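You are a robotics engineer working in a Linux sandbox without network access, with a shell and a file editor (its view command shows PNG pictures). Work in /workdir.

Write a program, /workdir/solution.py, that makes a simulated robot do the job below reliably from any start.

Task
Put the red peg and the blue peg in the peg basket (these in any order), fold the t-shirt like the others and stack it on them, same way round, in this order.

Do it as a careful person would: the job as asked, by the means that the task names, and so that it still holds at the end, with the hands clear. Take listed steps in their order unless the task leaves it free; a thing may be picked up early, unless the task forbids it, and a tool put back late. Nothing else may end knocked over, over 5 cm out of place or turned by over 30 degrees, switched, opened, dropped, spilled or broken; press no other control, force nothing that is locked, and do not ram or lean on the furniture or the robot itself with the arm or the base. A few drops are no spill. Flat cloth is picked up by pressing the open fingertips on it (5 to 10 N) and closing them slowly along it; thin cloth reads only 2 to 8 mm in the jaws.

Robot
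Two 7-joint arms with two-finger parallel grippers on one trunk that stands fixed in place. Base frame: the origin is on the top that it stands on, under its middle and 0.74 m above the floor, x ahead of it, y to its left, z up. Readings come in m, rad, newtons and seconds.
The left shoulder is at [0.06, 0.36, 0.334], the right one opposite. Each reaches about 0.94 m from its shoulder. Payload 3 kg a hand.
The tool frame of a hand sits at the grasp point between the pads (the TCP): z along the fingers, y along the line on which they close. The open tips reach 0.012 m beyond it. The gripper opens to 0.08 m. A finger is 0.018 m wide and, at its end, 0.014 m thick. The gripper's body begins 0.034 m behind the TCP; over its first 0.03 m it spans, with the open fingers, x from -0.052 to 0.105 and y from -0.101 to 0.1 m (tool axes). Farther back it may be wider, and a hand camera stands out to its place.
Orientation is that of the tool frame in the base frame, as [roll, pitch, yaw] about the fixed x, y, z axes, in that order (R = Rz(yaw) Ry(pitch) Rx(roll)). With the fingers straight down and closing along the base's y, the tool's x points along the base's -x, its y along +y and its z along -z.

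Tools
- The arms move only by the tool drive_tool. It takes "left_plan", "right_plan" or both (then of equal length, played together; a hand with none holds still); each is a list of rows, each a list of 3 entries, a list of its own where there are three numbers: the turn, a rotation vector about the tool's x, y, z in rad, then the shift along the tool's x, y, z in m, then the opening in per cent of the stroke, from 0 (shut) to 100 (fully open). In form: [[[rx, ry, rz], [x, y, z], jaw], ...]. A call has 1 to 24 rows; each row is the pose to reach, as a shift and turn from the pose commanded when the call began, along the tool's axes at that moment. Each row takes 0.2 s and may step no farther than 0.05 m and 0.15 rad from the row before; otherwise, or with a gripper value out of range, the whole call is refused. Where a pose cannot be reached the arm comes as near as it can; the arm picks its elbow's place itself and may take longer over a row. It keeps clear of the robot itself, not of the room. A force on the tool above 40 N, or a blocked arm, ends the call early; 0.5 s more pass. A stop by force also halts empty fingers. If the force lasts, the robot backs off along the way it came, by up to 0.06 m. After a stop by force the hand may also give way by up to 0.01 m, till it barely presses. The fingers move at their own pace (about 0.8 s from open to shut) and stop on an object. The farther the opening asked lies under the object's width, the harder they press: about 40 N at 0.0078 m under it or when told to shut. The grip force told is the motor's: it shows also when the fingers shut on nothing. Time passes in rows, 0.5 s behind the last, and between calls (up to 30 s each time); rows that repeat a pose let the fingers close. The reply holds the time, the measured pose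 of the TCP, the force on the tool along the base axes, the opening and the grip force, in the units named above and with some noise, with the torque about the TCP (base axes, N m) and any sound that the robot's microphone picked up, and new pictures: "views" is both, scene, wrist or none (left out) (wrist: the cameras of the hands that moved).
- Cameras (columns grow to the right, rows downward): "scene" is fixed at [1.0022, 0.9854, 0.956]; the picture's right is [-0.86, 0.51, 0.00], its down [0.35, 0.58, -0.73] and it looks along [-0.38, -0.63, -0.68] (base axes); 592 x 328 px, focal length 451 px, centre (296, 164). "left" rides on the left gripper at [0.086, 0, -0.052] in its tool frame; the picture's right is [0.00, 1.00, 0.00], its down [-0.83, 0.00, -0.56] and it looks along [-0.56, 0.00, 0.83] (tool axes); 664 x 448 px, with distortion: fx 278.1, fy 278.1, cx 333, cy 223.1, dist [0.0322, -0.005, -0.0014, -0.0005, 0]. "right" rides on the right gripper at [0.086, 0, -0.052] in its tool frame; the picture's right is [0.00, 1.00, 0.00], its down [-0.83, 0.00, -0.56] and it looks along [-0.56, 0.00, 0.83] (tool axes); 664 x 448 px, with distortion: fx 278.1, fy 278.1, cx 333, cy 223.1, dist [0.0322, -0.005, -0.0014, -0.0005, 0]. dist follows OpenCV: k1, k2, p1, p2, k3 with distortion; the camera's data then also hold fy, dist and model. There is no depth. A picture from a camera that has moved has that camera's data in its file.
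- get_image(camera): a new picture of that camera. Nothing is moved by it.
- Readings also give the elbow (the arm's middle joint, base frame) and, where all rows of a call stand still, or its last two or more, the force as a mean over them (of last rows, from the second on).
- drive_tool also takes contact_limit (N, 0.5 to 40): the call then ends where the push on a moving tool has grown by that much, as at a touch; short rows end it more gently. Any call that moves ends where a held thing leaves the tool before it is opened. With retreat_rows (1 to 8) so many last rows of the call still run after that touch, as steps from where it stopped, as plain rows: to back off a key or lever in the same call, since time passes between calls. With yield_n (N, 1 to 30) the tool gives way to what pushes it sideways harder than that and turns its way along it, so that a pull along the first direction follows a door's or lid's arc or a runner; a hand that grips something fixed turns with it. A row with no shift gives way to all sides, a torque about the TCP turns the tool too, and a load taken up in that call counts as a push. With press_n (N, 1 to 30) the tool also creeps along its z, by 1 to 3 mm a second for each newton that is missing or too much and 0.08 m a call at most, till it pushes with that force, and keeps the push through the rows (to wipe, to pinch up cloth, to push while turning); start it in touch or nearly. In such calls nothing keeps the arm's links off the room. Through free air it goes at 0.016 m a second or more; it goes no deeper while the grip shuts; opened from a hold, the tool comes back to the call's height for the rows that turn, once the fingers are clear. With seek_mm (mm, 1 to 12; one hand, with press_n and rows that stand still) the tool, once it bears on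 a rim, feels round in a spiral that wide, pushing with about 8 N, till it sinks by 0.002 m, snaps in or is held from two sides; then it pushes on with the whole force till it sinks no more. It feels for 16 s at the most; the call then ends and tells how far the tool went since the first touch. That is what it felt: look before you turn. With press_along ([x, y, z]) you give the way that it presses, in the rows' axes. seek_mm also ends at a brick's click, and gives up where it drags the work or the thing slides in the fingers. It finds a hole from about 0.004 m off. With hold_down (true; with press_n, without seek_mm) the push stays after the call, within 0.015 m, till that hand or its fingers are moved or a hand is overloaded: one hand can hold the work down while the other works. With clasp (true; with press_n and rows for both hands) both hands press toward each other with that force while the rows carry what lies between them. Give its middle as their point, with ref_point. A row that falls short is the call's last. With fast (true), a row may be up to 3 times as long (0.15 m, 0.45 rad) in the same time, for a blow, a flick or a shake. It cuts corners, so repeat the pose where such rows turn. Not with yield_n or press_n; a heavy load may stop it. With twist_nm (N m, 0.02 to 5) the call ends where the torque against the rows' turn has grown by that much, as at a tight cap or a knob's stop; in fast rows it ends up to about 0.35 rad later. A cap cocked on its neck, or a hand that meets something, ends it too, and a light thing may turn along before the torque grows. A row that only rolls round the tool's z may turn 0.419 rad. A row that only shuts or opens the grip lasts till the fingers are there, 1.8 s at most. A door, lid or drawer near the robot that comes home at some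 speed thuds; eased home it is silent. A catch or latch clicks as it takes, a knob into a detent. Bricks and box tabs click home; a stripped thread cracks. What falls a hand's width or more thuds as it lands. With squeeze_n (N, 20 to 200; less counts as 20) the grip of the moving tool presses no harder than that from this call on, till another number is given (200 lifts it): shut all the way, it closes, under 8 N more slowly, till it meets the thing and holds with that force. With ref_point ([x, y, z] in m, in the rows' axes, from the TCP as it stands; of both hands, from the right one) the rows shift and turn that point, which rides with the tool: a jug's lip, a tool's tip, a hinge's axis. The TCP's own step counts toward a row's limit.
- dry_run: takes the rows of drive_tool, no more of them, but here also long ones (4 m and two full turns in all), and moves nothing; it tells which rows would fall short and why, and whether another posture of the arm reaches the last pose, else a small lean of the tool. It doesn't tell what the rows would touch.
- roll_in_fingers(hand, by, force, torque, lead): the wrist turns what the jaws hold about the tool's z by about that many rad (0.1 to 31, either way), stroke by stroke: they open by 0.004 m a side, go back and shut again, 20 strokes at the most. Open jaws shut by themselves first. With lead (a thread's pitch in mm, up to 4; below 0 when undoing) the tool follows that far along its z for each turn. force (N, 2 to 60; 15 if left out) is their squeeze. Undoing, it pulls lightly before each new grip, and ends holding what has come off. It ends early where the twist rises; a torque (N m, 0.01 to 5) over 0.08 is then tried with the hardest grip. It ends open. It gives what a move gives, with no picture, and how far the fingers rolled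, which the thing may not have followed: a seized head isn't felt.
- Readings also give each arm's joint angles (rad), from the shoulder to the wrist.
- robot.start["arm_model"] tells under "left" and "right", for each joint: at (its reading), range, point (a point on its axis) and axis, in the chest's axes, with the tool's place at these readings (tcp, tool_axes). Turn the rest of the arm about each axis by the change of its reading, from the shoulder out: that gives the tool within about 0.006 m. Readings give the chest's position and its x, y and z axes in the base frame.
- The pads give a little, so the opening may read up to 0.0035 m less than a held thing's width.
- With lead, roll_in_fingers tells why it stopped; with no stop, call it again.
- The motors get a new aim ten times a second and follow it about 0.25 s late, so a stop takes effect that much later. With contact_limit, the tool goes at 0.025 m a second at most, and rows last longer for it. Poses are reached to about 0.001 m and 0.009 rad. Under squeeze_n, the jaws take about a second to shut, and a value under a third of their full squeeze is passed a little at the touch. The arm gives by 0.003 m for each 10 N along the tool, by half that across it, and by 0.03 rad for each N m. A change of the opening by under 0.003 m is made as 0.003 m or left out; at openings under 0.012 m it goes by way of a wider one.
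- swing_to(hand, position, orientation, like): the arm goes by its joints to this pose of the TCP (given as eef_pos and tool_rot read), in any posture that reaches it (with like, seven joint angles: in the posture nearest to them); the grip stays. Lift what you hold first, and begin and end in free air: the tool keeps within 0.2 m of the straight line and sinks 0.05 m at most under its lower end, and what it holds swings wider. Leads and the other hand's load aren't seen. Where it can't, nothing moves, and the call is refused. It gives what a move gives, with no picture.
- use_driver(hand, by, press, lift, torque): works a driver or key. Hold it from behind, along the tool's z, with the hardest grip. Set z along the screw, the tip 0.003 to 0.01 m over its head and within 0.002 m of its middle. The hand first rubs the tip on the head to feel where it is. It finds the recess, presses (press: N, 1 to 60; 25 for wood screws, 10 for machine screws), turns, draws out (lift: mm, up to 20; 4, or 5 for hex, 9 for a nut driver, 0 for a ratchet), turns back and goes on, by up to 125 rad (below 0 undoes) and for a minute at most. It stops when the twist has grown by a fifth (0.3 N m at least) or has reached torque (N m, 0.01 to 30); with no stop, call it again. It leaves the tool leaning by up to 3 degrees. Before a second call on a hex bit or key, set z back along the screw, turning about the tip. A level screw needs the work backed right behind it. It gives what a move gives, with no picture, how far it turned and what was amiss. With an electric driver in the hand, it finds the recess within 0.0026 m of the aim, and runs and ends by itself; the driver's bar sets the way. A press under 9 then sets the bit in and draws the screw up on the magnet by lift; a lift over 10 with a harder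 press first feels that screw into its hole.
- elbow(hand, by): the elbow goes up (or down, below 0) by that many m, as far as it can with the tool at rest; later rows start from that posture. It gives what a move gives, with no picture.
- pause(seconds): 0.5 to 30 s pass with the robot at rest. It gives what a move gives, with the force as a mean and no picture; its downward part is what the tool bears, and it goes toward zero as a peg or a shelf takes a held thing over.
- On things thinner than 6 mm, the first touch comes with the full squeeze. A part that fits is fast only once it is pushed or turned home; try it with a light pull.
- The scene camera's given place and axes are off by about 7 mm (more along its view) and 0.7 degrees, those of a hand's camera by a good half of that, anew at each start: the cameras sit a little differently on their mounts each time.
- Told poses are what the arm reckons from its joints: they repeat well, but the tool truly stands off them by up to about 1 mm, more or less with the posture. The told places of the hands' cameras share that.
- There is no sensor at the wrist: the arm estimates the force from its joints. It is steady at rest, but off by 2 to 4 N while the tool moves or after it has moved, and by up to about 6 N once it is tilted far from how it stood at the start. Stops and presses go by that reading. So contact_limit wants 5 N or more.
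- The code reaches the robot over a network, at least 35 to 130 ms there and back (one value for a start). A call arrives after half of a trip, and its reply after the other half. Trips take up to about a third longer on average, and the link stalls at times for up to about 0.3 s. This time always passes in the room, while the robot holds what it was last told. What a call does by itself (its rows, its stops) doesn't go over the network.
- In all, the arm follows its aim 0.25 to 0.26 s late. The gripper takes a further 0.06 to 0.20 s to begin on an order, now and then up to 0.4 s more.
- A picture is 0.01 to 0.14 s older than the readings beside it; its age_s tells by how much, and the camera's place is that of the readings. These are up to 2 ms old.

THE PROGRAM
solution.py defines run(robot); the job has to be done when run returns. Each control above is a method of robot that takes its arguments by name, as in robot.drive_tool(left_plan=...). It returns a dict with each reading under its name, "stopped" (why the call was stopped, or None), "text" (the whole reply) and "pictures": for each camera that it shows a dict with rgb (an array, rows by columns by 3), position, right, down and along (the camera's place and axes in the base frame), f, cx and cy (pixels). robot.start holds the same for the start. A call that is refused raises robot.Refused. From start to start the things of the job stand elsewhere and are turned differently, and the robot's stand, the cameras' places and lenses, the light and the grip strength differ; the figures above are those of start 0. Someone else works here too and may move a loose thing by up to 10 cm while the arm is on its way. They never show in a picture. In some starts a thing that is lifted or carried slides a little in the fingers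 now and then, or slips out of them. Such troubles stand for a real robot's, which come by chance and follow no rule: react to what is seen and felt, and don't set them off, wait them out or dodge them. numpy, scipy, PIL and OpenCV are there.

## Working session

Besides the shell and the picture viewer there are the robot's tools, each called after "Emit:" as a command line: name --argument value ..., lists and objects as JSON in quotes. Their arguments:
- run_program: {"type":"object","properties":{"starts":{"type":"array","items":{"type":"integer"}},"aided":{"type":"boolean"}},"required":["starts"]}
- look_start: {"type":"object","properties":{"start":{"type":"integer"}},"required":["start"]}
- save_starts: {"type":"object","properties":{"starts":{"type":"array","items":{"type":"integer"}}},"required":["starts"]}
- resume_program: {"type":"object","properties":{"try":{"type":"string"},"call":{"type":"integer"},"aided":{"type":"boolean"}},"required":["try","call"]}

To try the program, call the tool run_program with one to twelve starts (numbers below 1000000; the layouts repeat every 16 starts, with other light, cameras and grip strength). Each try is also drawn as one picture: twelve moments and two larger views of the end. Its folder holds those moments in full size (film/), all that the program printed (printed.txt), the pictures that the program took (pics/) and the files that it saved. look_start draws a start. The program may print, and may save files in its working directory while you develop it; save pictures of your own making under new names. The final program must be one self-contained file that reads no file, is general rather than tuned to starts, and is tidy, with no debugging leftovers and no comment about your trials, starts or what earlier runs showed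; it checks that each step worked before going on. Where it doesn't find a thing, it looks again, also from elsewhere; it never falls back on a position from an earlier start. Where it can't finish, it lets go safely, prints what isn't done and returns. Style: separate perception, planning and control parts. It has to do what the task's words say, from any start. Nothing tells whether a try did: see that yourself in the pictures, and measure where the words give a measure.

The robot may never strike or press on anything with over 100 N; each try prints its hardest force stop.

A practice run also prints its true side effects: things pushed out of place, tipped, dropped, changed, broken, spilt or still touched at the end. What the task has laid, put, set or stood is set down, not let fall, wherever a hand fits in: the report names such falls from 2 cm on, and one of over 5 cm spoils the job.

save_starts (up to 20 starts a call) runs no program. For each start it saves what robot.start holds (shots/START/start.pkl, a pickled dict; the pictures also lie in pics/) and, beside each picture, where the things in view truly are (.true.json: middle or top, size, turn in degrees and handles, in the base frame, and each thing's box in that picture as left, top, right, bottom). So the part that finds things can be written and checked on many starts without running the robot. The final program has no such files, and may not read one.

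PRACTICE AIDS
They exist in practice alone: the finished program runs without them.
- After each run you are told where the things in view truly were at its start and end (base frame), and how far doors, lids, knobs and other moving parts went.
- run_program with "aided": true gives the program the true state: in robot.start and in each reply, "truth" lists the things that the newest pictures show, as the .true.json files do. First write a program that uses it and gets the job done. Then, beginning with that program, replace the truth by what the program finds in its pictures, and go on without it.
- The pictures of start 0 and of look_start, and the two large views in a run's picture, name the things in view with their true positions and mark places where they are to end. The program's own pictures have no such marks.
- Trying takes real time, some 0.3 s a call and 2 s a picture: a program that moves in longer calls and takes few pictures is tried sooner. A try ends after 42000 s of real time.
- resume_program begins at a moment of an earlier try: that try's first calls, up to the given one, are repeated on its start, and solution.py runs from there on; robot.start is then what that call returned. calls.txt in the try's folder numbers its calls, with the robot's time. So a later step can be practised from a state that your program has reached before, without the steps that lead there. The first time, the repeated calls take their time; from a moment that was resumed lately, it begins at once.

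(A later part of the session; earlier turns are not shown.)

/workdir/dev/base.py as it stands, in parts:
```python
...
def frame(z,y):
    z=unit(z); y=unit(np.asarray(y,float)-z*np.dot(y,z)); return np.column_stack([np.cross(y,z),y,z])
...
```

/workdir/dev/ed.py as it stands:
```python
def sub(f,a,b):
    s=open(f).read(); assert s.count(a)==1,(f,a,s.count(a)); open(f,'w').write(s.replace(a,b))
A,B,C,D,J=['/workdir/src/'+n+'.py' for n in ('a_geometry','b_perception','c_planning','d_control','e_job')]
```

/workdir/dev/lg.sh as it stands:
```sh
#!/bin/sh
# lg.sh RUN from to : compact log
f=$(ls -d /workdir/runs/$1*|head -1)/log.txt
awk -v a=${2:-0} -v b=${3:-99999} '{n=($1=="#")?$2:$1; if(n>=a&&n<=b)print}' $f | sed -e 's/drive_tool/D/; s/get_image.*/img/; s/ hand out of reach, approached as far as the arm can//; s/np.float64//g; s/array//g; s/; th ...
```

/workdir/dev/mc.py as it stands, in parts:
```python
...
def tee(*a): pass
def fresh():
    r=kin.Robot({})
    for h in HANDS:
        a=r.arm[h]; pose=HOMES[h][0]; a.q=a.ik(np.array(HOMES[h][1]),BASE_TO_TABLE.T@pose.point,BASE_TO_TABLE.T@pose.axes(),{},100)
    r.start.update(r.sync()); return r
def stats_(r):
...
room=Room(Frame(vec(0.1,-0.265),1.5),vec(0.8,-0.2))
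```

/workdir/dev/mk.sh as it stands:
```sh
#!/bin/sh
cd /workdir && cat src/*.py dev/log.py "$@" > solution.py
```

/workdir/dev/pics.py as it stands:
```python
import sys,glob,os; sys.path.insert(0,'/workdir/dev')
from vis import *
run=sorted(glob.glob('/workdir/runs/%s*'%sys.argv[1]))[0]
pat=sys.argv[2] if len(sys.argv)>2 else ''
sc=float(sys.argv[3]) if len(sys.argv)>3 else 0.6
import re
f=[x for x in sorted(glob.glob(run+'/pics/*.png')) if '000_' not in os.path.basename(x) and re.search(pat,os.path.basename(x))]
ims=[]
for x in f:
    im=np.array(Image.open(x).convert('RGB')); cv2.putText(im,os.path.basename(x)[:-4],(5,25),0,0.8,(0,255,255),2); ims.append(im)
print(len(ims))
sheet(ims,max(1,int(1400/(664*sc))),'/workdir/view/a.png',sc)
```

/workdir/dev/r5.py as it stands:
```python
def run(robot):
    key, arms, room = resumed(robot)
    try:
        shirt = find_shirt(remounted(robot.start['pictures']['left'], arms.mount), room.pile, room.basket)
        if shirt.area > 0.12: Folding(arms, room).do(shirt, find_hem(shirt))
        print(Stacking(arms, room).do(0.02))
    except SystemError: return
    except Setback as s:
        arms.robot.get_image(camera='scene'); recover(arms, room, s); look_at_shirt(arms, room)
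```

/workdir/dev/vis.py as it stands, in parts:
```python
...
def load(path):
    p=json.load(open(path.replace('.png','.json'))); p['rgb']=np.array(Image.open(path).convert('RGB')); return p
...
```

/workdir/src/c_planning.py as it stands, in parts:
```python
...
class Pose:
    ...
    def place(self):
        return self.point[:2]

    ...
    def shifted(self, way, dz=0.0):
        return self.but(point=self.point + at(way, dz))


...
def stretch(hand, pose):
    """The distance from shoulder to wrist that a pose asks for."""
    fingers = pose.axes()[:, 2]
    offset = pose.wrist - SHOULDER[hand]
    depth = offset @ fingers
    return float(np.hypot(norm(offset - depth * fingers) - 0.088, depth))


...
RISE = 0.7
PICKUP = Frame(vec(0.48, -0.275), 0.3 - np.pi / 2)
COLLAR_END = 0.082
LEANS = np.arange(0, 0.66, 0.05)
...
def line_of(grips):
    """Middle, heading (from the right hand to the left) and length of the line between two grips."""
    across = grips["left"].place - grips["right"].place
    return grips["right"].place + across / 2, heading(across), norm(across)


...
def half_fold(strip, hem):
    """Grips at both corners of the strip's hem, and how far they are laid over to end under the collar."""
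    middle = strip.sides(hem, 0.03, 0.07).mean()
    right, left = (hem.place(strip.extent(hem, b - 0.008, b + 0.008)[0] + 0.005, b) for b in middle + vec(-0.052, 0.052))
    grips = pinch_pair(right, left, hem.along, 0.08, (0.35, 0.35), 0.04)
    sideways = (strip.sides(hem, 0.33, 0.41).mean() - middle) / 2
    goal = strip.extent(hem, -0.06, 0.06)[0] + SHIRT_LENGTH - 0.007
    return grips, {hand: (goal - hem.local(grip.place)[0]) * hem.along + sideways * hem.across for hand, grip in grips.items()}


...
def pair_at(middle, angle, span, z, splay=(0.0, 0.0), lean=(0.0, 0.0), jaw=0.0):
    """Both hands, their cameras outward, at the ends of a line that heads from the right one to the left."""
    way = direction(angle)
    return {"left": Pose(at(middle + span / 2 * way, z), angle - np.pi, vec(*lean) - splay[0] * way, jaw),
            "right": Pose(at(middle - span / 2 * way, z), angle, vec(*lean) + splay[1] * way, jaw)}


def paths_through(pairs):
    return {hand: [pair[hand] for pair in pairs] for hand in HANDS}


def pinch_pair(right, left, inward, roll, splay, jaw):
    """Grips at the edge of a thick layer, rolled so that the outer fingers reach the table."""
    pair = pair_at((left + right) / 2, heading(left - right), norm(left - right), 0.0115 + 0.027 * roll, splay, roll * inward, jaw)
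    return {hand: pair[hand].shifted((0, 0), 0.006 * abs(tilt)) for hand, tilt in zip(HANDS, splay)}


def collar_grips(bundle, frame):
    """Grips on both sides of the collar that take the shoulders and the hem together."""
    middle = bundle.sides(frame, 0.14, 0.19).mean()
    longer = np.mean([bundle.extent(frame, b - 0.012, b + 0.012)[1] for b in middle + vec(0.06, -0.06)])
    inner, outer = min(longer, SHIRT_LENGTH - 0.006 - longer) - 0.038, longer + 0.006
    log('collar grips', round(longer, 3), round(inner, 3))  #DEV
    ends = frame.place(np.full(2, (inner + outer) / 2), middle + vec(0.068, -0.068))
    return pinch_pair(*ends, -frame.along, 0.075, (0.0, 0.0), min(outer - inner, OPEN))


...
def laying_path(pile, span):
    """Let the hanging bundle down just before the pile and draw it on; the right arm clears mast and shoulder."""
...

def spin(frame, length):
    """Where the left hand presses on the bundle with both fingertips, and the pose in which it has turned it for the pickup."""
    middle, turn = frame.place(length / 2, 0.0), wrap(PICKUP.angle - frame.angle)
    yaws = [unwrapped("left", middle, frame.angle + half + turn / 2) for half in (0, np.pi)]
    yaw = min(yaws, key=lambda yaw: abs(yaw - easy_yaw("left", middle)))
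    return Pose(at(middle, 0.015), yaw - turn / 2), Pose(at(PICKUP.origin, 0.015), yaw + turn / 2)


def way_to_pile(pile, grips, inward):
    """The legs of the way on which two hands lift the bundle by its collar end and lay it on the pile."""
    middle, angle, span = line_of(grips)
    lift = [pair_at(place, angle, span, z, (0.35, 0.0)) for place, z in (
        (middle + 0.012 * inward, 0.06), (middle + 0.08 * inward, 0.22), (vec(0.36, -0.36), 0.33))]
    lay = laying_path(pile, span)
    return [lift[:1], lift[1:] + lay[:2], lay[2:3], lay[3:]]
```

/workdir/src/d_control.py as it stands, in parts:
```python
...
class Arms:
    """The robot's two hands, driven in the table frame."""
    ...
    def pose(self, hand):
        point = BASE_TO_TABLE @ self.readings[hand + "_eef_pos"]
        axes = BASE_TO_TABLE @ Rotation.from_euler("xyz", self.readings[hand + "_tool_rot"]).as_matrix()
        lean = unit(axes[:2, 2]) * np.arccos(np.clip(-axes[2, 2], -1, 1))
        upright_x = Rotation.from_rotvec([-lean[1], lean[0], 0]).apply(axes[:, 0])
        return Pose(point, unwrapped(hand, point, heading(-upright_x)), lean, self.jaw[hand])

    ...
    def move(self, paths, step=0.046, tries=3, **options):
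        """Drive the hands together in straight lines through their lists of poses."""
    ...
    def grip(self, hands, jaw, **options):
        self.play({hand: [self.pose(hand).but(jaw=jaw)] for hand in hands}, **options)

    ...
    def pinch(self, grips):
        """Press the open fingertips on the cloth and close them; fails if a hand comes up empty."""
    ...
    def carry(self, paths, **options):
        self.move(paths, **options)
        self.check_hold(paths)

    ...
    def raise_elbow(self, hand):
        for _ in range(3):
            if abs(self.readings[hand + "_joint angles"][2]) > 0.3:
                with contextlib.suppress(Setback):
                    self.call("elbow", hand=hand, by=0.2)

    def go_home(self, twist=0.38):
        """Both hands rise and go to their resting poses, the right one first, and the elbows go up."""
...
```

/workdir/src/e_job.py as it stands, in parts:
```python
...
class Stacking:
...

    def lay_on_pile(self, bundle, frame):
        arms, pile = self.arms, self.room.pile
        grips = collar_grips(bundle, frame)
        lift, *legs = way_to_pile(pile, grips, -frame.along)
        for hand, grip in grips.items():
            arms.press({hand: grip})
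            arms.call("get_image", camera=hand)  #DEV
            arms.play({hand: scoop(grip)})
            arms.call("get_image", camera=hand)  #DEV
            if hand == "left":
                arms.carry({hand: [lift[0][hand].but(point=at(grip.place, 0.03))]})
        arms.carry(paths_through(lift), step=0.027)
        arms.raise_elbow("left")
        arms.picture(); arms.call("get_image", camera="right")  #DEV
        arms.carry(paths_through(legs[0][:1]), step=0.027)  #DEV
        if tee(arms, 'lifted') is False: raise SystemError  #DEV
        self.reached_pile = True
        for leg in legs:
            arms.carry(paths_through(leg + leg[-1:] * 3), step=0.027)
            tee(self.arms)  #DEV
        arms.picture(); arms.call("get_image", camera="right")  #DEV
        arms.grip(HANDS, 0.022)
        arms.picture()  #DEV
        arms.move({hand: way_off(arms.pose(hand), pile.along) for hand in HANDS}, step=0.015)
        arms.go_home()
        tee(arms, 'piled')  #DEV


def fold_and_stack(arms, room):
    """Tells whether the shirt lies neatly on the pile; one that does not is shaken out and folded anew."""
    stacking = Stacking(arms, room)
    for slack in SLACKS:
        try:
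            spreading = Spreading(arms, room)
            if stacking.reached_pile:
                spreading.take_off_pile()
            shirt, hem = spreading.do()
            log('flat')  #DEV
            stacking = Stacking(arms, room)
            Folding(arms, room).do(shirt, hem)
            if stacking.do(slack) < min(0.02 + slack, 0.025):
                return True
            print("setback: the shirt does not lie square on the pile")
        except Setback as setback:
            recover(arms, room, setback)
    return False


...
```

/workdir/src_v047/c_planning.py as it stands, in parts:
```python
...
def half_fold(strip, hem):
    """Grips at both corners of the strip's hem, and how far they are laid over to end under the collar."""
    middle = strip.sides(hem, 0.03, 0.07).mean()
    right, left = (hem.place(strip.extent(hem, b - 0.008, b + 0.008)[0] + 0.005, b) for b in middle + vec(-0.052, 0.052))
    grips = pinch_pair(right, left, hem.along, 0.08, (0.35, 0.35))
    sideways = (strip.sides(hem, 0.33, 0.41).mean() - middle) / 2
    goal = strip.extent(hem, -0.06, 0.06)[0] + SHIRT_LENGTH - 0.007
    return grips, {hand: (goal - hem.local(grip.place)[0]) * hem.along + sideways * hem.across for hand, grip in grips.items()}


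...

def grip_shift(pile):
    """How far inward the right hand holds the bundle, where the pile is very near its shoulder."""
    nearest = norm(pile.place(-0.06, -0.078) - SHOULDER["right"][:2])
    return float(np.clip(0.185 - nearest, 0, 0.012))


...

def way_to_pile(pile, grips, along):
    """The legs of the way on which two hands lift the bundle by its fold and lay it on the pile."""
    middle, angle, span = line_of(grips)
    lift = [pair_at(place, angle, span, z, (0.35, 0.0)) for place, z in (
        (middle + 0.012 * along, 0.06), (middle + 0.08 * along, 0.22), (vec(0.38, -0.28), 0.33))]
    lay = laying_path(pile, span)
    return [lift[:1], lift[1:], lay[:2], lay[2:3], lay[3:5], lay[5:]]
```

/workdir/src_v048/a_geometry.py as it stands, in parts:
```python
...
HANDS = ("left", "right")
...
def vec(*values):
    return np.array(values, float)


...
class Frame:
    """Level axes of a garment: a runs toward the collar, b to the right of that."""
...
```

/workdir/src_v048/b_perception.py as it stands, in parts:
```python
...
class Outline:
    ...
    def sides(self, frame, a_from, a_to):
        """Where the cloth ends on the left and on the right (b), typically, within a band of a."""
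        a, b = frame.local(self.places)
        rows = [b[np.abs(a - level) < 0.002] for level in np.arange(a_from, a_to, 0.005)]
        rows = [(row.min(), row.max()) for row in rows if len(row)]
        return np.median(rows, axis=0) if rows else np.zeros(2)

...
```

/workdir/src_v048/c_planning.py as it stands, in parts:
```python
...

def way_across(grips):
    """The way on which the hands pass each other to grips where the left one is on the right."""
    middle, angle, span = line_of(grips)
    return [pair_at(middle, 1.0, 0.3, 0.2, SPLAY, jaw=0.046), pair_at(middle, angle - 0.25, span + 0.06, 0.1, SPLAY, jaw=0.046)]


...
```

Emit:
resume_program --try "047_start90" --call 139 --aided true

```text
start 90: the program ran to its end; ended at 344 s after 38 calls; force stops 0; side effects: tee is still touched; picture: runs/050_start90/film.png
truly, at the start (base frame, m): red peg middle [0.763, 0.289, 0.018], turned 29.0 degrees; peg basket top [0.708, 0.425, 0.015], turned -146.0 degrees; blue peg middle [0.813, 0.323, 0.018], turned 38.0 degrees; yellow t-shirt middle [0.446, 0.119, 0.035], its own corners (two of the hem, then the upper outer ends) [[0.5, 0.059, 0.002], [0.434, 0.1, 0.001], [0.504, 0.201, 0.001], [0.438, 0.025, 0.003]], the middle of its top edge [0.419, 0.221, 0.002], 17% lying open; peg basket middle [0.708, 0.425, 0.033], turned -146.0 degrees
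truly, at the end (base frame, m): red peg middle [0.763, 0.289, 0.018], turned 29.0 degrees; peg basket top [0.708, 0.425, 0.015], turned -146.0 degrees; blue peg middle [0.813, 0.323, 0.018], turned 38.0 degrees; yellow t-shirt middle [0.563, 0.156, 0.068], its own corners (two of the hem, then the upper outer ends) [[0.554, 0.117, 0.212], [0.587, 0.14, 0.207], [0.564, 0.217, 0.042], [0.585, 0.128, 0.039]], the middle of its top edge [0.648, 0.204, 0.01], 16% lying open; peg board middle [0.746, 0.368, 0.005], turned 34.0 degrees; peg basket middle [0.708, 0.425, 0.033], turned -146.0 degrees
turned z 0.198 hem [0.246, -0.098, 0.002] [0.274, -0.118, 0.002] neck [0.264, -0.096, 0.002]
lifted z 0.22 hem [-0.016, -0.011, 0.212] [0.019, -0.031, 0.207] neck [0.102, -0.061, 0.009]
```

```bash
cd /workdir; sh dev/lg.sh 050_start90 13 40 220 | sed 's/q\[[^]]*\]//g'; python3 dev/pics.py 050_start90 '^(19|20|21)' 1
```

```text
13 img
# 13 askew
# 13 size 0.239 0.198 0.191 0.07
# 13 collar grips 0.233 0.188
# 13 lay [-0.15 -0.1 ] 0.228 0.051 [0.2, 0.56, 0.7, 0.78, 0.78, 0.74, 0.62]
14 D t=320.0 l:[0.579,-0.344,0.043] y-2.77 o50.8 F[1,2,-1]  r:[0.03,-0.66,0.3] y-0.78 o80.0 F[1,0,0] 
15 D t=321.2 l:[0.577,-0.343,0.026] y-2.77 o50.8 F[1,3,1]  r:[0.03,-0.66,0.3] y-0.78 o80.0 F[1,0,0] 
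16 D t=322.0 l:[0.579,-0.343,0.02] y-2.78 o50.8 F[0,2,1]  r:[0.03,-0.66,0.3] y-0.78 o80.0 F[1,0,0] 
17 D t=322.8 l:[0.578,-0.344,0.018] y-2.77 o50.8 F[0,2,1]  r:[0.03,-0.66,0.3] y-0.78 o80.0 F[0,0,0] 
18 D t=323.6 l:[0.577,-0.344,0.017] y-2.78 o51.0 F[-2,1,8]  r:[0.03,-0.66,0.3] y-0.78 o80.0 F[1,0,0] 
19 img
20 D t=325.6 l:[0.578,-0.345,0.016] y-2.77 o7.9 F[2,0,12]  r:[0.03,-0.66,0.3] y-0.78 o80.0 F[1,0,0] 
21 img
22 D t=327.1 l:[0.576,-0.342,0.023] y-2.77 o7.0 F[-1,0,-1]  r:[0.03,-0.66,0.3] y-0.78 o80.0 F[0,0,0] 
23 D t=331.0 l:[0.577,-0.342,0.023] y-2.77 o7.0 F[-1,0,-1]  r:[0.452,-0.393,0.045] y0.37 o51.0 F[1,0,0] 
24 D t=332.2 l:[0.577,-0.342,0.023] y-2.77 o7.0 F[-1,0,0]  r:[0.451,-0.392,0.026] y0.37 o51.0 F[0,0,2] 
25 D t=333.0 l:[0.577,-0.342,0.023] y-2.77 o7.0 F[-1,0,0]  r:[0.451,-0.393,0.021] y0.37 o51.0 F[0,0,2] 
26 D t=333.8 l:[0.577,-0.342,0.023] y-2.77 o7.0 F[-1,0,0]  r:[0.451,-0.393,0.019] y0.38 o51.0 F[-1,2,5] 
27 D t=334.7 l:[0.577,-0.342,0.023] y-2.77 o7.0 F[-1,0,-1]  r:[0.452,-0.393,0.018] y0.37 o50.9 F[-3,0,14] 
28 img
29 D t=336.8 l:[0.577,-0.342,0.023] y-2.77 o7.0 F[-1,0,-1]  r:[0.453,-0.395,0.017] y0.37 o6.0 F[-1,-2,21] 
30 img
31 D t=338.4 l:[0.573,-0.332,0.059] y-2.77 o7.0 F[-1,0,-1]  r:[0.443,-0.379,0.049] y0.37 o5.2 F[0,2,0] 
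32 elbow t=339.5 l:[0.573,-0.332,0.059] y-2.77 o7.0 F[0,0,-2]  r:[0.443,-0.379,0.049] y0.37 o5.2 F[0,2,0] 
33 elbow t=340.7 l:[0.573,-0.332,0.059] y-2.77 o7.0 F[-1,-1,-2]  r:[0.443,-0.379,0.049] y0.37 o5.2 F[0,2,0] 
34 img
35 img
36 D t=343.7 l:[0.549,-0.269,0.22] y-2.77 o6.8 F[-1,1,-2]  r:[0.422,-0.318,0.22] y0.37 o5.2 F[1,-1,0] 
7
```

View /workdir/view/a.png

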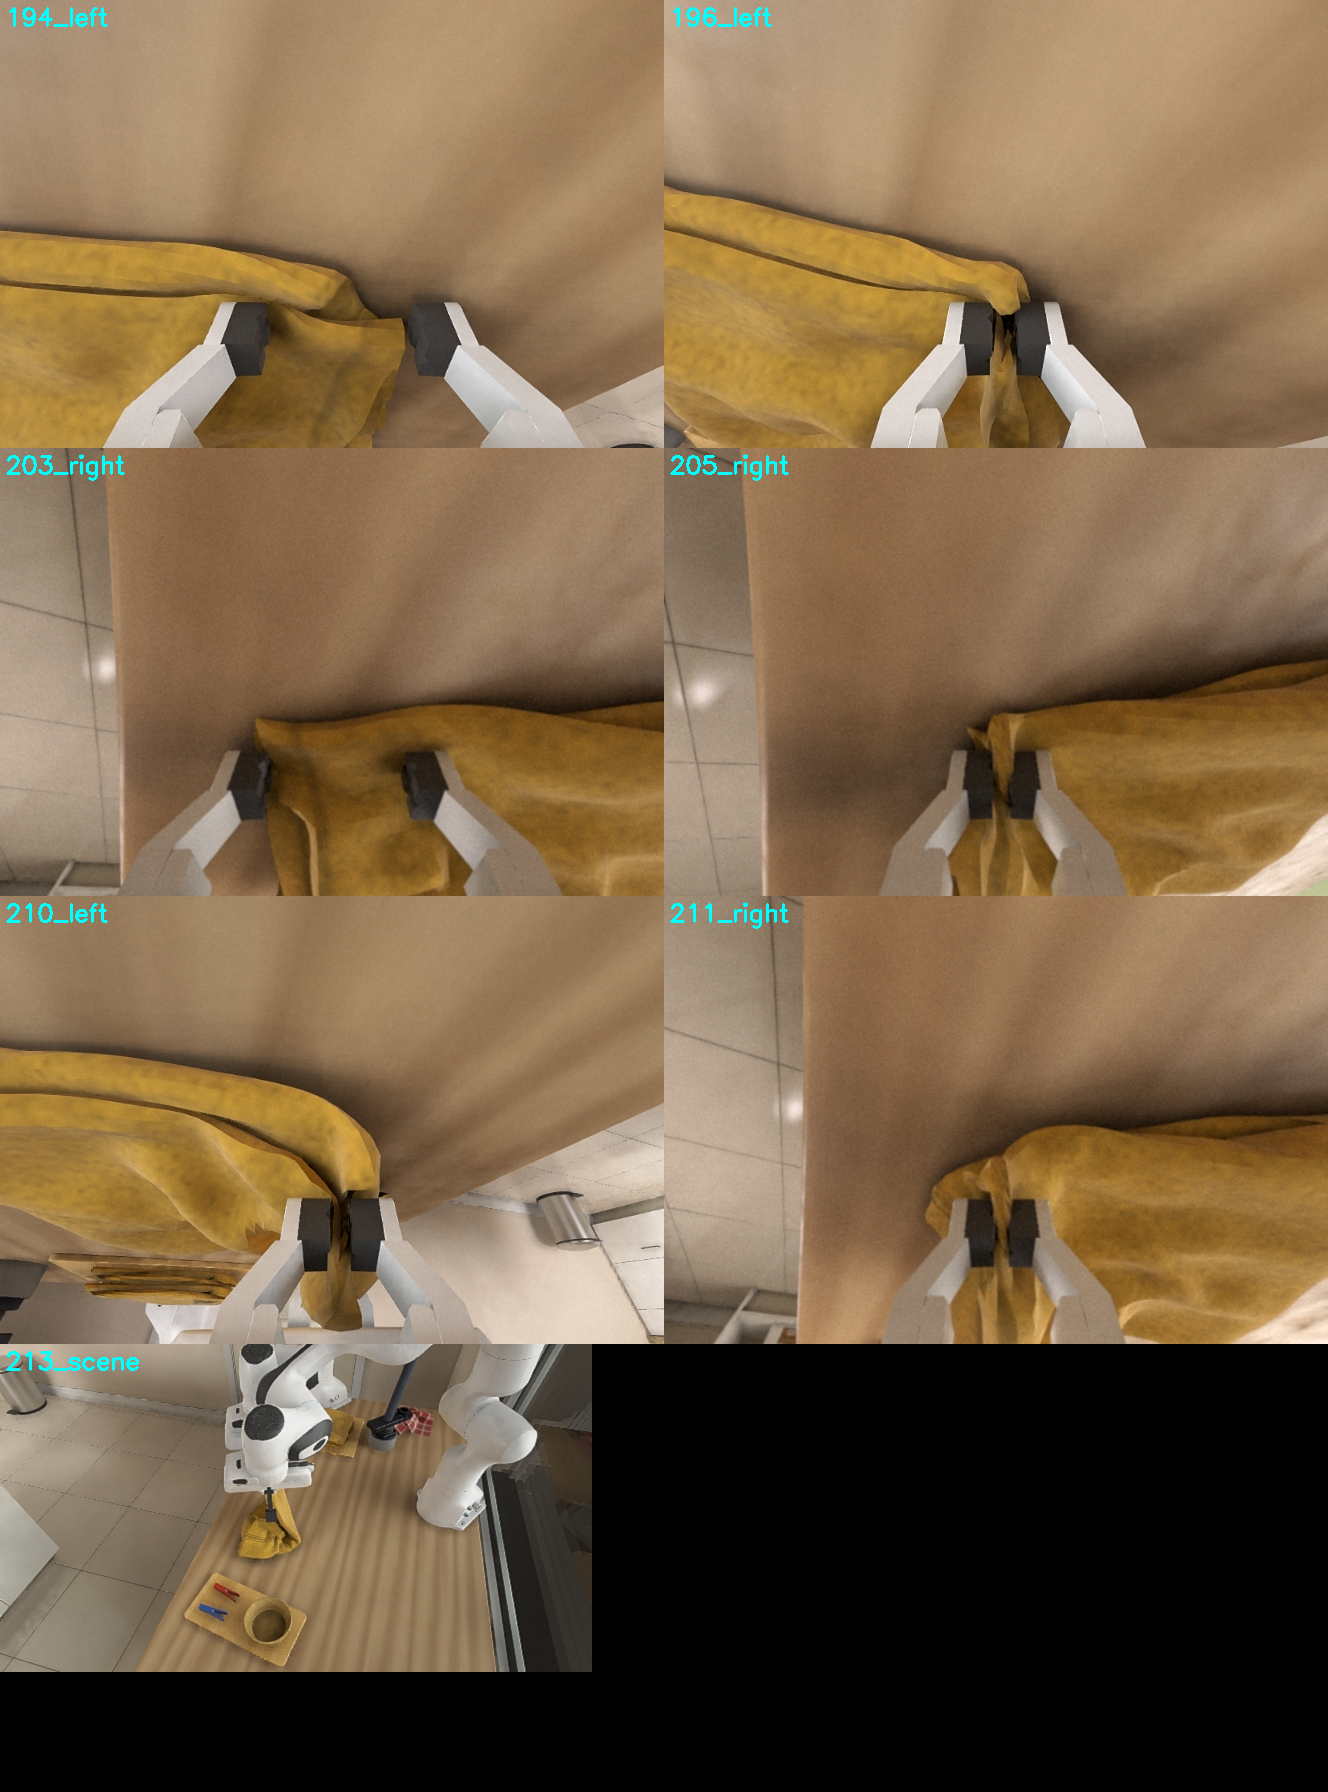

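```bash
cd /workdir && for r in 035_start58 036_start58 037_start58 038_start58 039_start58 042_start58 043_start58; do echo == $r; cat runs/$r/printed.txt | cut -c1-130; grep -h "size\|stacked" runs/$r/log.txt | tr '\n' ';'; echo; done
```

```text
== 035_start58
# 35 stacked (array([0.00069682, 0.0038901 ]), np.float64(0.01728198382779242));
== 036_start58
{'name': 'yellow t-shirt', 'centre': [0.481, 0.182, 0.014], 'corners': [[0.57, 0.074, 0.014], [0.574, 0.305, 0.002], [0.393, 0.301

== 037_start58
pinched z 0.018 hem [-0.018, -0.209, 0.005] [0.073, -0.19, 0.006] slv [0.048, -0.118, 0.023] [-0.001, -0.099, 0.016] neck [0.004, 
0 z 0.078 hem [-0.002, -0.192, 0.005] [0.087, -0.161, 0.006] slv [0.053, -0.095, 0.024] [0.003, -0.079, 0.016] neck [0.02, -0.19, 
1 z 0.2 hem [-0.007, -0.075, 0.004] [0.08, -0.042, 0.009] slv [0.048, -0.021, 0.064] [-0.001, -0.008, 0.08] neck [0.014, -0.07, 0.
2 z 0.32 hem [-0.034, -0.022, 0.091] [0.067, -0.011, 0.091] slv [0.039, -0.008, 0.169] [-0.006, 0.003, 0.192] neck [0.003, 0.024, 
3 z 0.31 hem [-0.037, -0.013, 0.08] [0.067, -0.006, 0.08] slv [0.035, -0.007, 0.154] [-0.009, 0.007, 0.178] neck [0.002, 0.037, 0.
4 z 0.27 hem [-0.036, -0.023, 0.039] [0.072, -0.014, 0.04] slv [0.038, -0.012, 0.114] [-0.007, 0.002, 0.137] neck [0.006, 0.026, 0
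5 z 0.221 hem [-0.038, -0.014, 0.002] [0.072, -0.003, 0.003] slv [0.036, -0.013, 0.066] [-0.007, 0.002, 0.089] neck [0.006, 0.051,
6 z 0.174 hem [-0.039, 0.038, 0.002] [0.077, 0.034, 0.003] slv [0.032, 0.01, 0.03] [-0.005, 0.013, 0.048] neck [0.005, 0.101, 0.00
7 z 0.125 hem [-0.037, 0.091, 0.002] [0.08, 0.085, 0.004] slv [0.033, 0.056, 0.021] [-0.004, 0.045, 0.028] neck [0.005, 0.151, 0.0
8 z 0.077 hem [-0.036, 0.139, 0.003] [0.083, 0.133, 0.008] slv [0.032, 0.099, 0.019] [-0.005, 0.089, 0.022] neck [0.008, 0.187, 0.
9 z 0.029 hem [-0.037, 0.17, 0.005] [0.085, 0.161, 0.011] slv [0.035, 0.126, 0.017] [-0.004, 0.112, 0.019] neck [0.006, 0.203, 0.0

== 038_start58
Traceback (most recent call last):
  File "solution.py", line 1439, in run
    key, arms, room = resumed(robot)
                      ~~~~~~~^^^^^^^
  File "solution.py", line 1435, in resumed
    n, m, room, _ = min(ROOMS, key=lambda r: (norm(basket - r[2].basket) if basket is not None else 0) + (norm(pile.origin - r[2].
                    ~~~^^^^^^^^^^^^^^^^^^^^^^^^^^^^^^^^^^^^^^^^^^^^^^^^^^^^^^^^^^^^^^^^^^^^^^^^^^^^^^^^^^^^^^^^^^^^^^^^^^^^^^^^^^^
  File "solution.py", line 1435, in <lambda>
    n, m, room, _ = min(ROOMS, key=lambda r: (norm(basket - r[2].basket) if basket is not None else 0) + (norm(pile.origin - r[2].
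                                                                                                                                  
ValueError: min() iterable argument is empty

== 039_start58
 z 0.257 hem [-0.039, -0.021, 0.027] [0.071, -0.01, 0.025] neck [0.002, 0.027, 0.019]
 z 0.029 hem [-0.049, 0.2, 0.01] [0.085, 0.184, 0.009] neck [0.01, 0.21, 0.004]
 z 0.328 hem [-0.029, -0.001, 0.098] [0.058, 0.022, 0.099] neck [0.002, 0.049, 0.103]
 z 0.33 hem [-0.084, 0.025, 0.104] [0.056, 0.029, 0.115] neck [0.013, 0.057, 0.12]
 z 0.27 hem [-0.085, 0.021, 0.043] [0.061, 0.024, 0.055] neck [0.016, 0.045, 0.06]
 z 0.191 hem [-0.087, 0.114, 0.021] [0.068, 0.095, 0.033] neck [0.022, 0.106, 0.014]
 z 0.073 hem [-0.103, 0.224, 0.06] [0.053, 0.22, 0.06] neck [-0.002, 0.218, 0.054]
# 36 stacked (array([0.00402052, 0.00666721]), np.float64(0.02043407093092199));
== 042_start58
drawn z 0.021 hem [-0.001, -0.001, 0.01] [0.004, -0.012, 0.029] neck [0.006, 0.444, 0.004]
halved z 0.035 hem [0.0, 0.012, 0.021] [-0.026, 0.012, 0.005] neck [0.01, 0.015, 0.002]
 z 0.26 hem [-0.015, -0.02, 0.024] [0.057, -0.011, 0.033] neck [0.025, 0.021, 0.029]
 z 0.029 hem [-0.027, 0.198, 0.005] [0.055, 0.189, 0.005] neck [0.016, 0.205, 0.005]
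 z 0.328 hem [-0.008, 0.017, 0.104] [0.073, 0.021, 0.126] neck [0.033, 0.043, 0.115]
 z 0.329 hem [-0.033, 0.034, 0.104] [0.072, 0.032, 0.133] neck [0.043, 0.058, 0.124]
 z 0.27 hem [-0.061, 0.035, 0.041] [0.073, 0.03, 0.079] neck [0.046, 0.052, 0.071]
 z 0.191 hem [-0.051, 0.118, 0.024] [0.078, 0.077, 0.043] neck [0.046, 0.096, 0.013]
 z 0.073 hem [-0.074, 0.227, 0.059] [0.071, 0.193, 0.062] neck [0.034, 0.212, 0.056]
# 98 stacked (array([-0.00637484,  0.01831118]), np.float64(0.041885557157492564));
== 043_start58
drawn z 0.021 hem [0.008, 0.004, 0.018] [-0.005, -0.007, 0.02] neck [0.022, 0.456, 0.002]
halved z 0.036 hem [0.014, 0.02, 0.01] [-0.02, 0.019, 0.009] neck [0.021, 0.023, 0.003]
 z 0.256 hem [-0.012, -0.022, 0.03] [0.043, -0.014, 0.027] neck [-0.008, 0.013, 0.014]
 z 0.029 hem [-0.025, 0.193, 0.009] [0.049, 0.194, 0.004] neck [-0.016, 0.215, 0.01]
 z 0.326 hem [-0.013, -0.019, 0.098] [0.037, 0.003, 0.093] neck [-0.018, 0.045, 0.092]
 z 0.329 hem [-0.051, 0.01, 0.094] [0.038, 0.022, 0.11] neck [-0.012, 0.052, 0.104]
 z 0.27 hem [-0.077, 0.012, 0.042] [0.036, 0.02, 0.054] neck [-0.014, 0.045, 0.048]
 z 0.192 hem [-0.066, 0.101, 0.039] [0.047, 0.094, 0.033] neck [-0.005, 0.114, 0.012]
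 z 0.074 hem [-0.083, 0.211, 0.069] [0.042, 0.224, 0.056] neck [-0.03, 0.227, 0.055]
# 97 stacked (array([0.01384629, 0.00207016]), np.float64(0.01908324941052146));grep: runs/036_start58/log.txt: No such file or directory
grep: runs/038_start58/log.txt: No such file or directory
```

```bash
cd /workdir && cp -r src src_v050; grep -n "def fold_ends" -A8 src_v047/c_planning.py; grep -n "FOLD_END" src_v047/c_planning.py | head -2; python3 - <<'EOF'
import json,glob
for s in (0,10,3):
  for f in glob.glob(f'/workdir/shots/{s}/pics/*scene.true.json'):
    for t in json.load(open(f))['things']:
        if 'fold' in t['name'] or 'board' in t['name']: print(s,t)
EOF
```

```text
335:def fold_ends(frame, width, least=0.066, shift=0.0):
336-    """The places to pinch at both ends of a bundle's fold, by rising b."""
337-    reach = np.clip(width / 2 - 0.014, least, 0.08)
338-    return frame.place(0.005, vec(-reach + shift, reach + shift / 3))
339-
340-
341-def pinch_pair(right, left, along, roll, splay=(0.0, 0.0)):
342-    """Grips at the edge of a thick layer, rolled so that the outer fingers reach the table."""
343-    pair = pair_at((left + right) / 2, heading(left - right), norm(left - right), 0.0115 + 0.027 * roll, splay, roll * along, 0.04)
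143:FOLD_END = -0.112
374:        stations = [(rear, 2 * shift, 0.33), *np.linspace((rear, 2 * shift, 0.27), (FOLD_END, 1.2 * shift, 0.073), 6)]
3 {'name': 'peg board', 'centre': [0.72, 0.361, 0.005], 'size': [0.14, 0.28, 0.01], 'yaw': 57.0, 'tilt': 0, 'foot_top_z': [0.0, 0.01], 'box': [283, 216, 388, 328]}
```

```bash
cd /workdir && python3 - <<'EOF'
import json,glob
seen=set()
for s in range(16):
  for f in glob.glob(f'/workdir/shots/{s}/pics/*.true.json'):
    for t in json.load(open(f))['things']:
        if 'fold' in t['name'] or 'shirt board' in t['name']:
            k=(t['name'],str(t.get('size')),str(t.get('foot_top_z')))
            if k not in seen: seen.add(k); print(s,t)
EOF
grep -o "'name': 'yellow t-shirt'.*" runs/036_start58/printed.txt | head -1 | cut -c1-900
```

```text
9 {'name': 'folded yellow t-shirt', 'centre': [0.246, -0.099, 0.041], 'size': [0.215, 0.244, 0.021], 'yaw': 53.0, 'tilt': 0, 'foot_top_z': [0.031, 0.051], 'box': [11, 236, 145, 328]}
9 {'name': 'folded yellow t-shirt', 'centre': [0.231, -0.098, 0.02], 'size': [0.215, 0.244, 0.021], 'yaw': 50.0, 'tilt': 0, 'foot_top_z': [0.008, 0.032], 'box': [115, 319, 135, 328]}
9 {'name': 'shirt board', 'centre': [0.24, -0.098, 0.005], 'size': [0.25, 0.3, 0.01], 'yaw': 51.0, 'tilt': 0, 'foot_top_z': [0.0, 0.01], 'box': [1, 231, 162, 328]}
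'name': 'yellow t-shirt', 'centre': [0.481, 0.182, 0.014], 'corners': [[0.57, 0.074, 0.014], [0.574, 0.305, 0.002], [0.393, 0.301, 0.017], [0.394, 0.084, 0.018]], 'top_z': 0.044, 'own_corners': [[0.509, 0.299, 0.004], [0.417, 0.279, 0.006], [0.443, 0.208, 0.024], [0.491, 0.188, 0.016]], 'lies_open': 0.24, 'neck': [0.487, 0.299, 0.002]}
```

```bash
cd /workdir && cat > /tmp/e5.py <<'EOF'
exec(open('dev/ed.py').read())
old=open('src_v047/c_planning.py').read()
s=open(C).read()
i=s.index('def collar_grips'); j=s.index('def spin(')
s=s[:i]+'''def fold_grips(pile, frame, width):
    """Grips at both ends of the bundle's fold; the hands lean as they will have to over the pile."""
    reach, shift = np.clip(width / 2 - 0.014, 0.077, 0.08), grip_shift(pile)
    return pinch_pair(*frame.place(0.005, vec(reach - shift, -reach - shift / 3)), frame.along, 0.13, (0.3, -0.35))


'''+old[old.index('def grip_shift'):old.index('def way_across')]+s[j:]
s=s[:s.index('def way_to_pile')]+'''def way_to_pile(pile, grips, along):
    """The legs of the way on which two hands lift the bundle by its fold and lay it on the pile."""
    middle, angle, span = line_of(grips)
    lift = [pair_at(place, angle, span, z, (0.35, 0.0)) for place, z in (
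        (middle + 0.03 * along, 0.07), (middle + 0.1 * along, 0.2), (vec(0.39, -0.29), 0.33))]
    lay = laying_path(pile, span)
    return [lift[:1], lift[1:] + lay[:2], lay[2:3], lay[3:]]
'''
open(C,'w').write(s)
sub(C,"COLLAR_END = 0.082","FOLD_END = -0.112")
sub(C,"PICKUP = Frame(vec(0.48, -0.275), 0.3 - np.pi / 2)","PICKUP = Frame(vec(0.47, -0.335), 0.25 - np.pi / 2)")
sub(C,"def pinch_pair(right, left, inward, roll, splay, jaw):","def pinch_pair(right, left, inward, roll, splay):")
sub(C,"roll * inward, jaw)","roll * inward, 0.04)")
sub(C,"(0.35, 0.35), 0.04)","(0.35, 0.35))")
import shutil; shutil.copy('src_v048/d_control.py',D)
s=open(J).read()
i=s.index('    def lay_on_pile'); j=s.index('def fold_and_stack')
s=s[:i]+'''    def lay_on_pile(self, bundle, frame):
        arms, pile = self.arms, self.room.pile
        grips = fold_grips(pile, frame, np.ptp(bundle.sides(frame, 0.03, 0.07)))
        lift, *legs = way_to_pile(pile, grips, frame.along)
        arms.pinch(grips)
        arms.carry(paths_through(lift), step=0.027)
        arms.raise_elbow("left")
        self.reached_pile = True
        for leg in legs:
            arms.carry(paths_through(leg + leg[-1:]), step=0.027)
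            tee(self.arms)  #DEV
        arms.grip(HANDS, 0.022)
        arms.move({hand: [arms.pose(hand).shifted(-0.015 * pile.along, 0.05)] for hand in HANDS}, step=0.02)
        arms.go_home()


'''+s[j:]
open(J,'w').write(s)
EOF
python3 /tmp/e5.py
cat > /tmp/m3.py <<'EOF'
exec(open('/workdir/dev/mc.py').read())
P=[(.114,-.274,82),(.105,-.274,104),(.038,-.259,63),(.061,-.272,90),(-.005,-.243,88),(.126,-.254,72),(.018,-.255,104)]
q=lambda r: ','.join(f'{x:.1f}' for x in r.arm['left'].q[[1,2,5,6]])+'/'+','.join(f'{x:.1f}' for x in r.arm['right'].q[[1,2,3]])
r=fresh(); arms=Arms(r)
for p in spin(Frame(vec(0.455,-0.335),1.6),0.235): arms.move({'left':[p]}); print(round(p.yaw,2),q(r))
for u,v,deg in P:
    r=fresh(); arms=Arms(r); pile = Frame(vec(u, v), np.radians(deg)); fr=Frame(PICKUP.place(-0.118,0),PICKUP.angle+0.07)
    g=fold_grips(pile,fr,0.19); arms.move(paths_through([g])); out=[q(r), str(round(stretch('right',g['right']),3))]
    for leg in way_to_pile(pile, g, fr.along):
        arms.move(paths_through(leg), step=0.027); out.append(q(r))
    print(u,deg,' '.join(out), [np.round(stats_(r)[h][1],2).item() for h in HANDS])
EOF
python3 /tmp/m3.py;  sh dev/mk.sh dev/rooms_.py dev/r5.py; python3 -c "import solution"
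```

```text
-1.54 0.5,0.0,0.2,-0.3/-0.3,-0.1,2.5
-4.46 0.8,0.6,0.6,-2.7/-0.3,-0.1,2.5
0.114 82 0.5,0.3,0.2,-2.5/0.8,0.4,1.8 0.57 0.4,0.2,0.6,-2.2/0.6,0.5,2.0 -0.4,0.4,1.5,-1.9/-1.0,0.5,2.8 -0.2,0.4,1.4,-1.9/-0.9,0.6,2.9 0.8,0.3,1.2,-1.6/-0.0,0.4,3.0 [0.27, 0.18]
0.105 104 0.5,0.3,0.2,-2.5/0.8,0.4,1.8 0.57 0.4,0.2,0.6,-2.2/0.6,0.5,2.0 -0.5,0.4,1.4,-1.6/-1.1,0.4,2.8 -0.2,0.5,1.4,-1.6/-1.0,0.5,2.9 0.7,0.3,1.0,-1.3/0.1,0.4,2.8 [0.25, 0.2]
0.038 63 0.5,0.3,0.2,-2.5/0.8,0.4,1.7 0.581 0.4,0.2,0.6,-2.3/0.6,0.5,2.0 -0.3,0.4,1.4,-2.2/-1.1,0.6,2.8 -0.1,0.4,1.4,-2.2/-0.9,0.7,2.9 1.1,0.3,1.6,-1.9/0.0,0.3,3.0 [0.26, 0.16]
0.061 90 0.5,0.3,0.2,-2.5/0.8,0.4,1.8 0.57 0.4,0.2,0.6,-2.2/0.6,0.5,2.0 -0.5,0.5,1.4,-1.7/-1.2,0.5,2.9 -0.2,0.4,1.4,-1.9/-0.9,0.6,2.9 0.8,0.2,1.1,-1.6/-0.1,0.4,3.0 [0.22, 0.18]
-0.005 88 0.5,0.3,0.2,-2.5/0.8,0.4,1.7 0.581 0.4,0.2,0.6,-2.3/0.6,0.5,2.0 -0.4,0.4,1.5,-1.9/-1.0,0.4,2.9 -0.1,0.4,1.5,-2.1/-0.7,0.5,2.9 0.9,0.2,1.4,-1.6/0.0,0.2,3.0 [0.23, 0.18]
0.126 72 0.5,0.3,0.2,-2.5/0.8,0.4,1.8 0.57 0.4,0.2,0.6,-2.2/0.6,0.5,2.0 -0.4,0.4,1.5,-2.1/-0.8,0.6,2.7 -0.1,0.4,1.5,-2.1/-0.8,0.7,2.8 0.8,0.3,1.3,-1.8/-0.0,0.5,3.0 [0.28, 0.16]
0.018 104 0.5,0.3,0.2,-2.5/0.8,0.4,1.7 0.581 0.4,0.2,0.6,-2.3/0.6,0.5,2.0 -0.5,0.5,1.4,-1.5/-1.2,0.4,2.9 -0.2,0.4,1.4,-1.9/-0.9,0.5,2.9 0.7,0.2,1.1,-1.4/-0.0,0.3,3.0 [0.2, 0.17]
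```

```bash
cd /workdir && python3 - <<'EOF'
exec(open('dev/ed.py').read())
sub(C,"PICKUP = Frame(vec(0.47, -0.335), 0.25 - np.pi / 2)","PICKUP = Frame(vec(0.495, -0.35), 0.1 - np.pi / 2)")
EOF
python3 /tmp/m3.py | head -4;  sh dev/mk.sh dev/rooms_.py dev/r5.py; python3 -c "import solution"
```

```text
-1.54 0.5,0.0,0.2,-0.3/-0.3,-0.1,2.5
-4.61 0.8,0.6,0.6,-2.9/-0.3,-0.1,2.5
0.114 82 0.6,0.3,0.4,-2.5/0.9,0.3,1.6 0.613 0.5,0.2,0.7,-2.3/0.7,0.4,1.9 -0.4,0.4,1.5,-2.0/-0.9,0.5,2.8 -0.2,0.5,1.4,-1.9/-0.8,0.6,2.9 0.8,0.3,1.2,-1.6/-0.0,0.3,3.0 [0.26, 0.18]
0.105 104 0.6,0.3,0.4,-2.5/0.9,0.3,1.6 0.613 0.5,0.2,0.7,-2.3/0.7,0.4,1.9 -0.5,0.5,1.4,-1.6/-1.0,0.4,2.8 -0.2,0.5,1.4,-1.6/-1.0,0.5,2.9 0.7,0.3,1.0,-1.3/0.1,0.3,2.8 [0.24, 0.2]
```

Emit:
resume_program --try "047_start90" --call 139 --aided true

```text
start 90: the program ran to its end; ended at 361 s after 37 calls; force stops 0; side effects: tee is still touched; picture: runs/051_start90/film.png
truly, at the start (base frame, m): red peg middle [0.763, 0.289, 0.018], turned 29.0 degrees; peg basket top [0.708, 0.425, 0.015], turned -146.0 degrees; blue peg middle [0.813, 0.323, 0.018], turned 38.0 degrees; yellow t-shirt middle [0.446, 0.119, 0.035], its own corners (two of the hem, then the upper outer ends) [[0.5, 0.059, 0.002], [0.434, 0.1, 0.001], [0.504, 0.201, 0.001], [0.438, 0.025, 0.003]], the middle of its top edge [0.419, 0.221, 0.002], 17% lying open; peg basket middle [0.708, 0.425, 0.033], turned -146.0 degrees
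truly, at the end (base frame, m): red peg middle [0.763, 0.289, 0.018], turned 29.0 degrees; peg basket top [0.708, 0.425, 0.015], turned -146.0 degrees; blue peg middle [0.813, 0.323, 0.018], turned 38.0 degrees; yellow t-shirt middle [0.173, -0.191, 0.066], its own corners (two of the hem, then the upper outer ends) [[0.012, -0.19, 0.033], [0.146, -0.064, 0.06], [0.195, -0.122, 0.07], [0.11, -0.218, 0.064]], the middle of its top edge [0.104, -0.098, 0.054], 27% lying open; folded yellow t-shirt middle [0.167, -0.175, 0.041], turned 44.0 degrees; folded yellow t-shirt middle [0.159, -0.17, 0.02], turned 41.0 degrees; shirt board middle [0.161, -0.173, 0.005], turned 43.0 degrees
turned z 0.198 hem [0.222, -0.093, 0.002] [0.248, -0.114, 0.002] neck [0.24, -0.092, 0.002]
 z 0.332 hem [-0.117, 0.014, 0.107] [0.028, 0.006, 0.103] neck [-0.007, 0.04, 0.118]
 z 0.269 hem [-0.14, 0.015, 0.052] [0.024, 0.013, 0.046] neck [-0.009, 0.048, 0.062]
 z 0.074 hem [-0.132, 0.205, 0.034] [0.051, 0.207, 0.062] neck [-0.003, 0.21, 0.056]
0.02179054035219316
```

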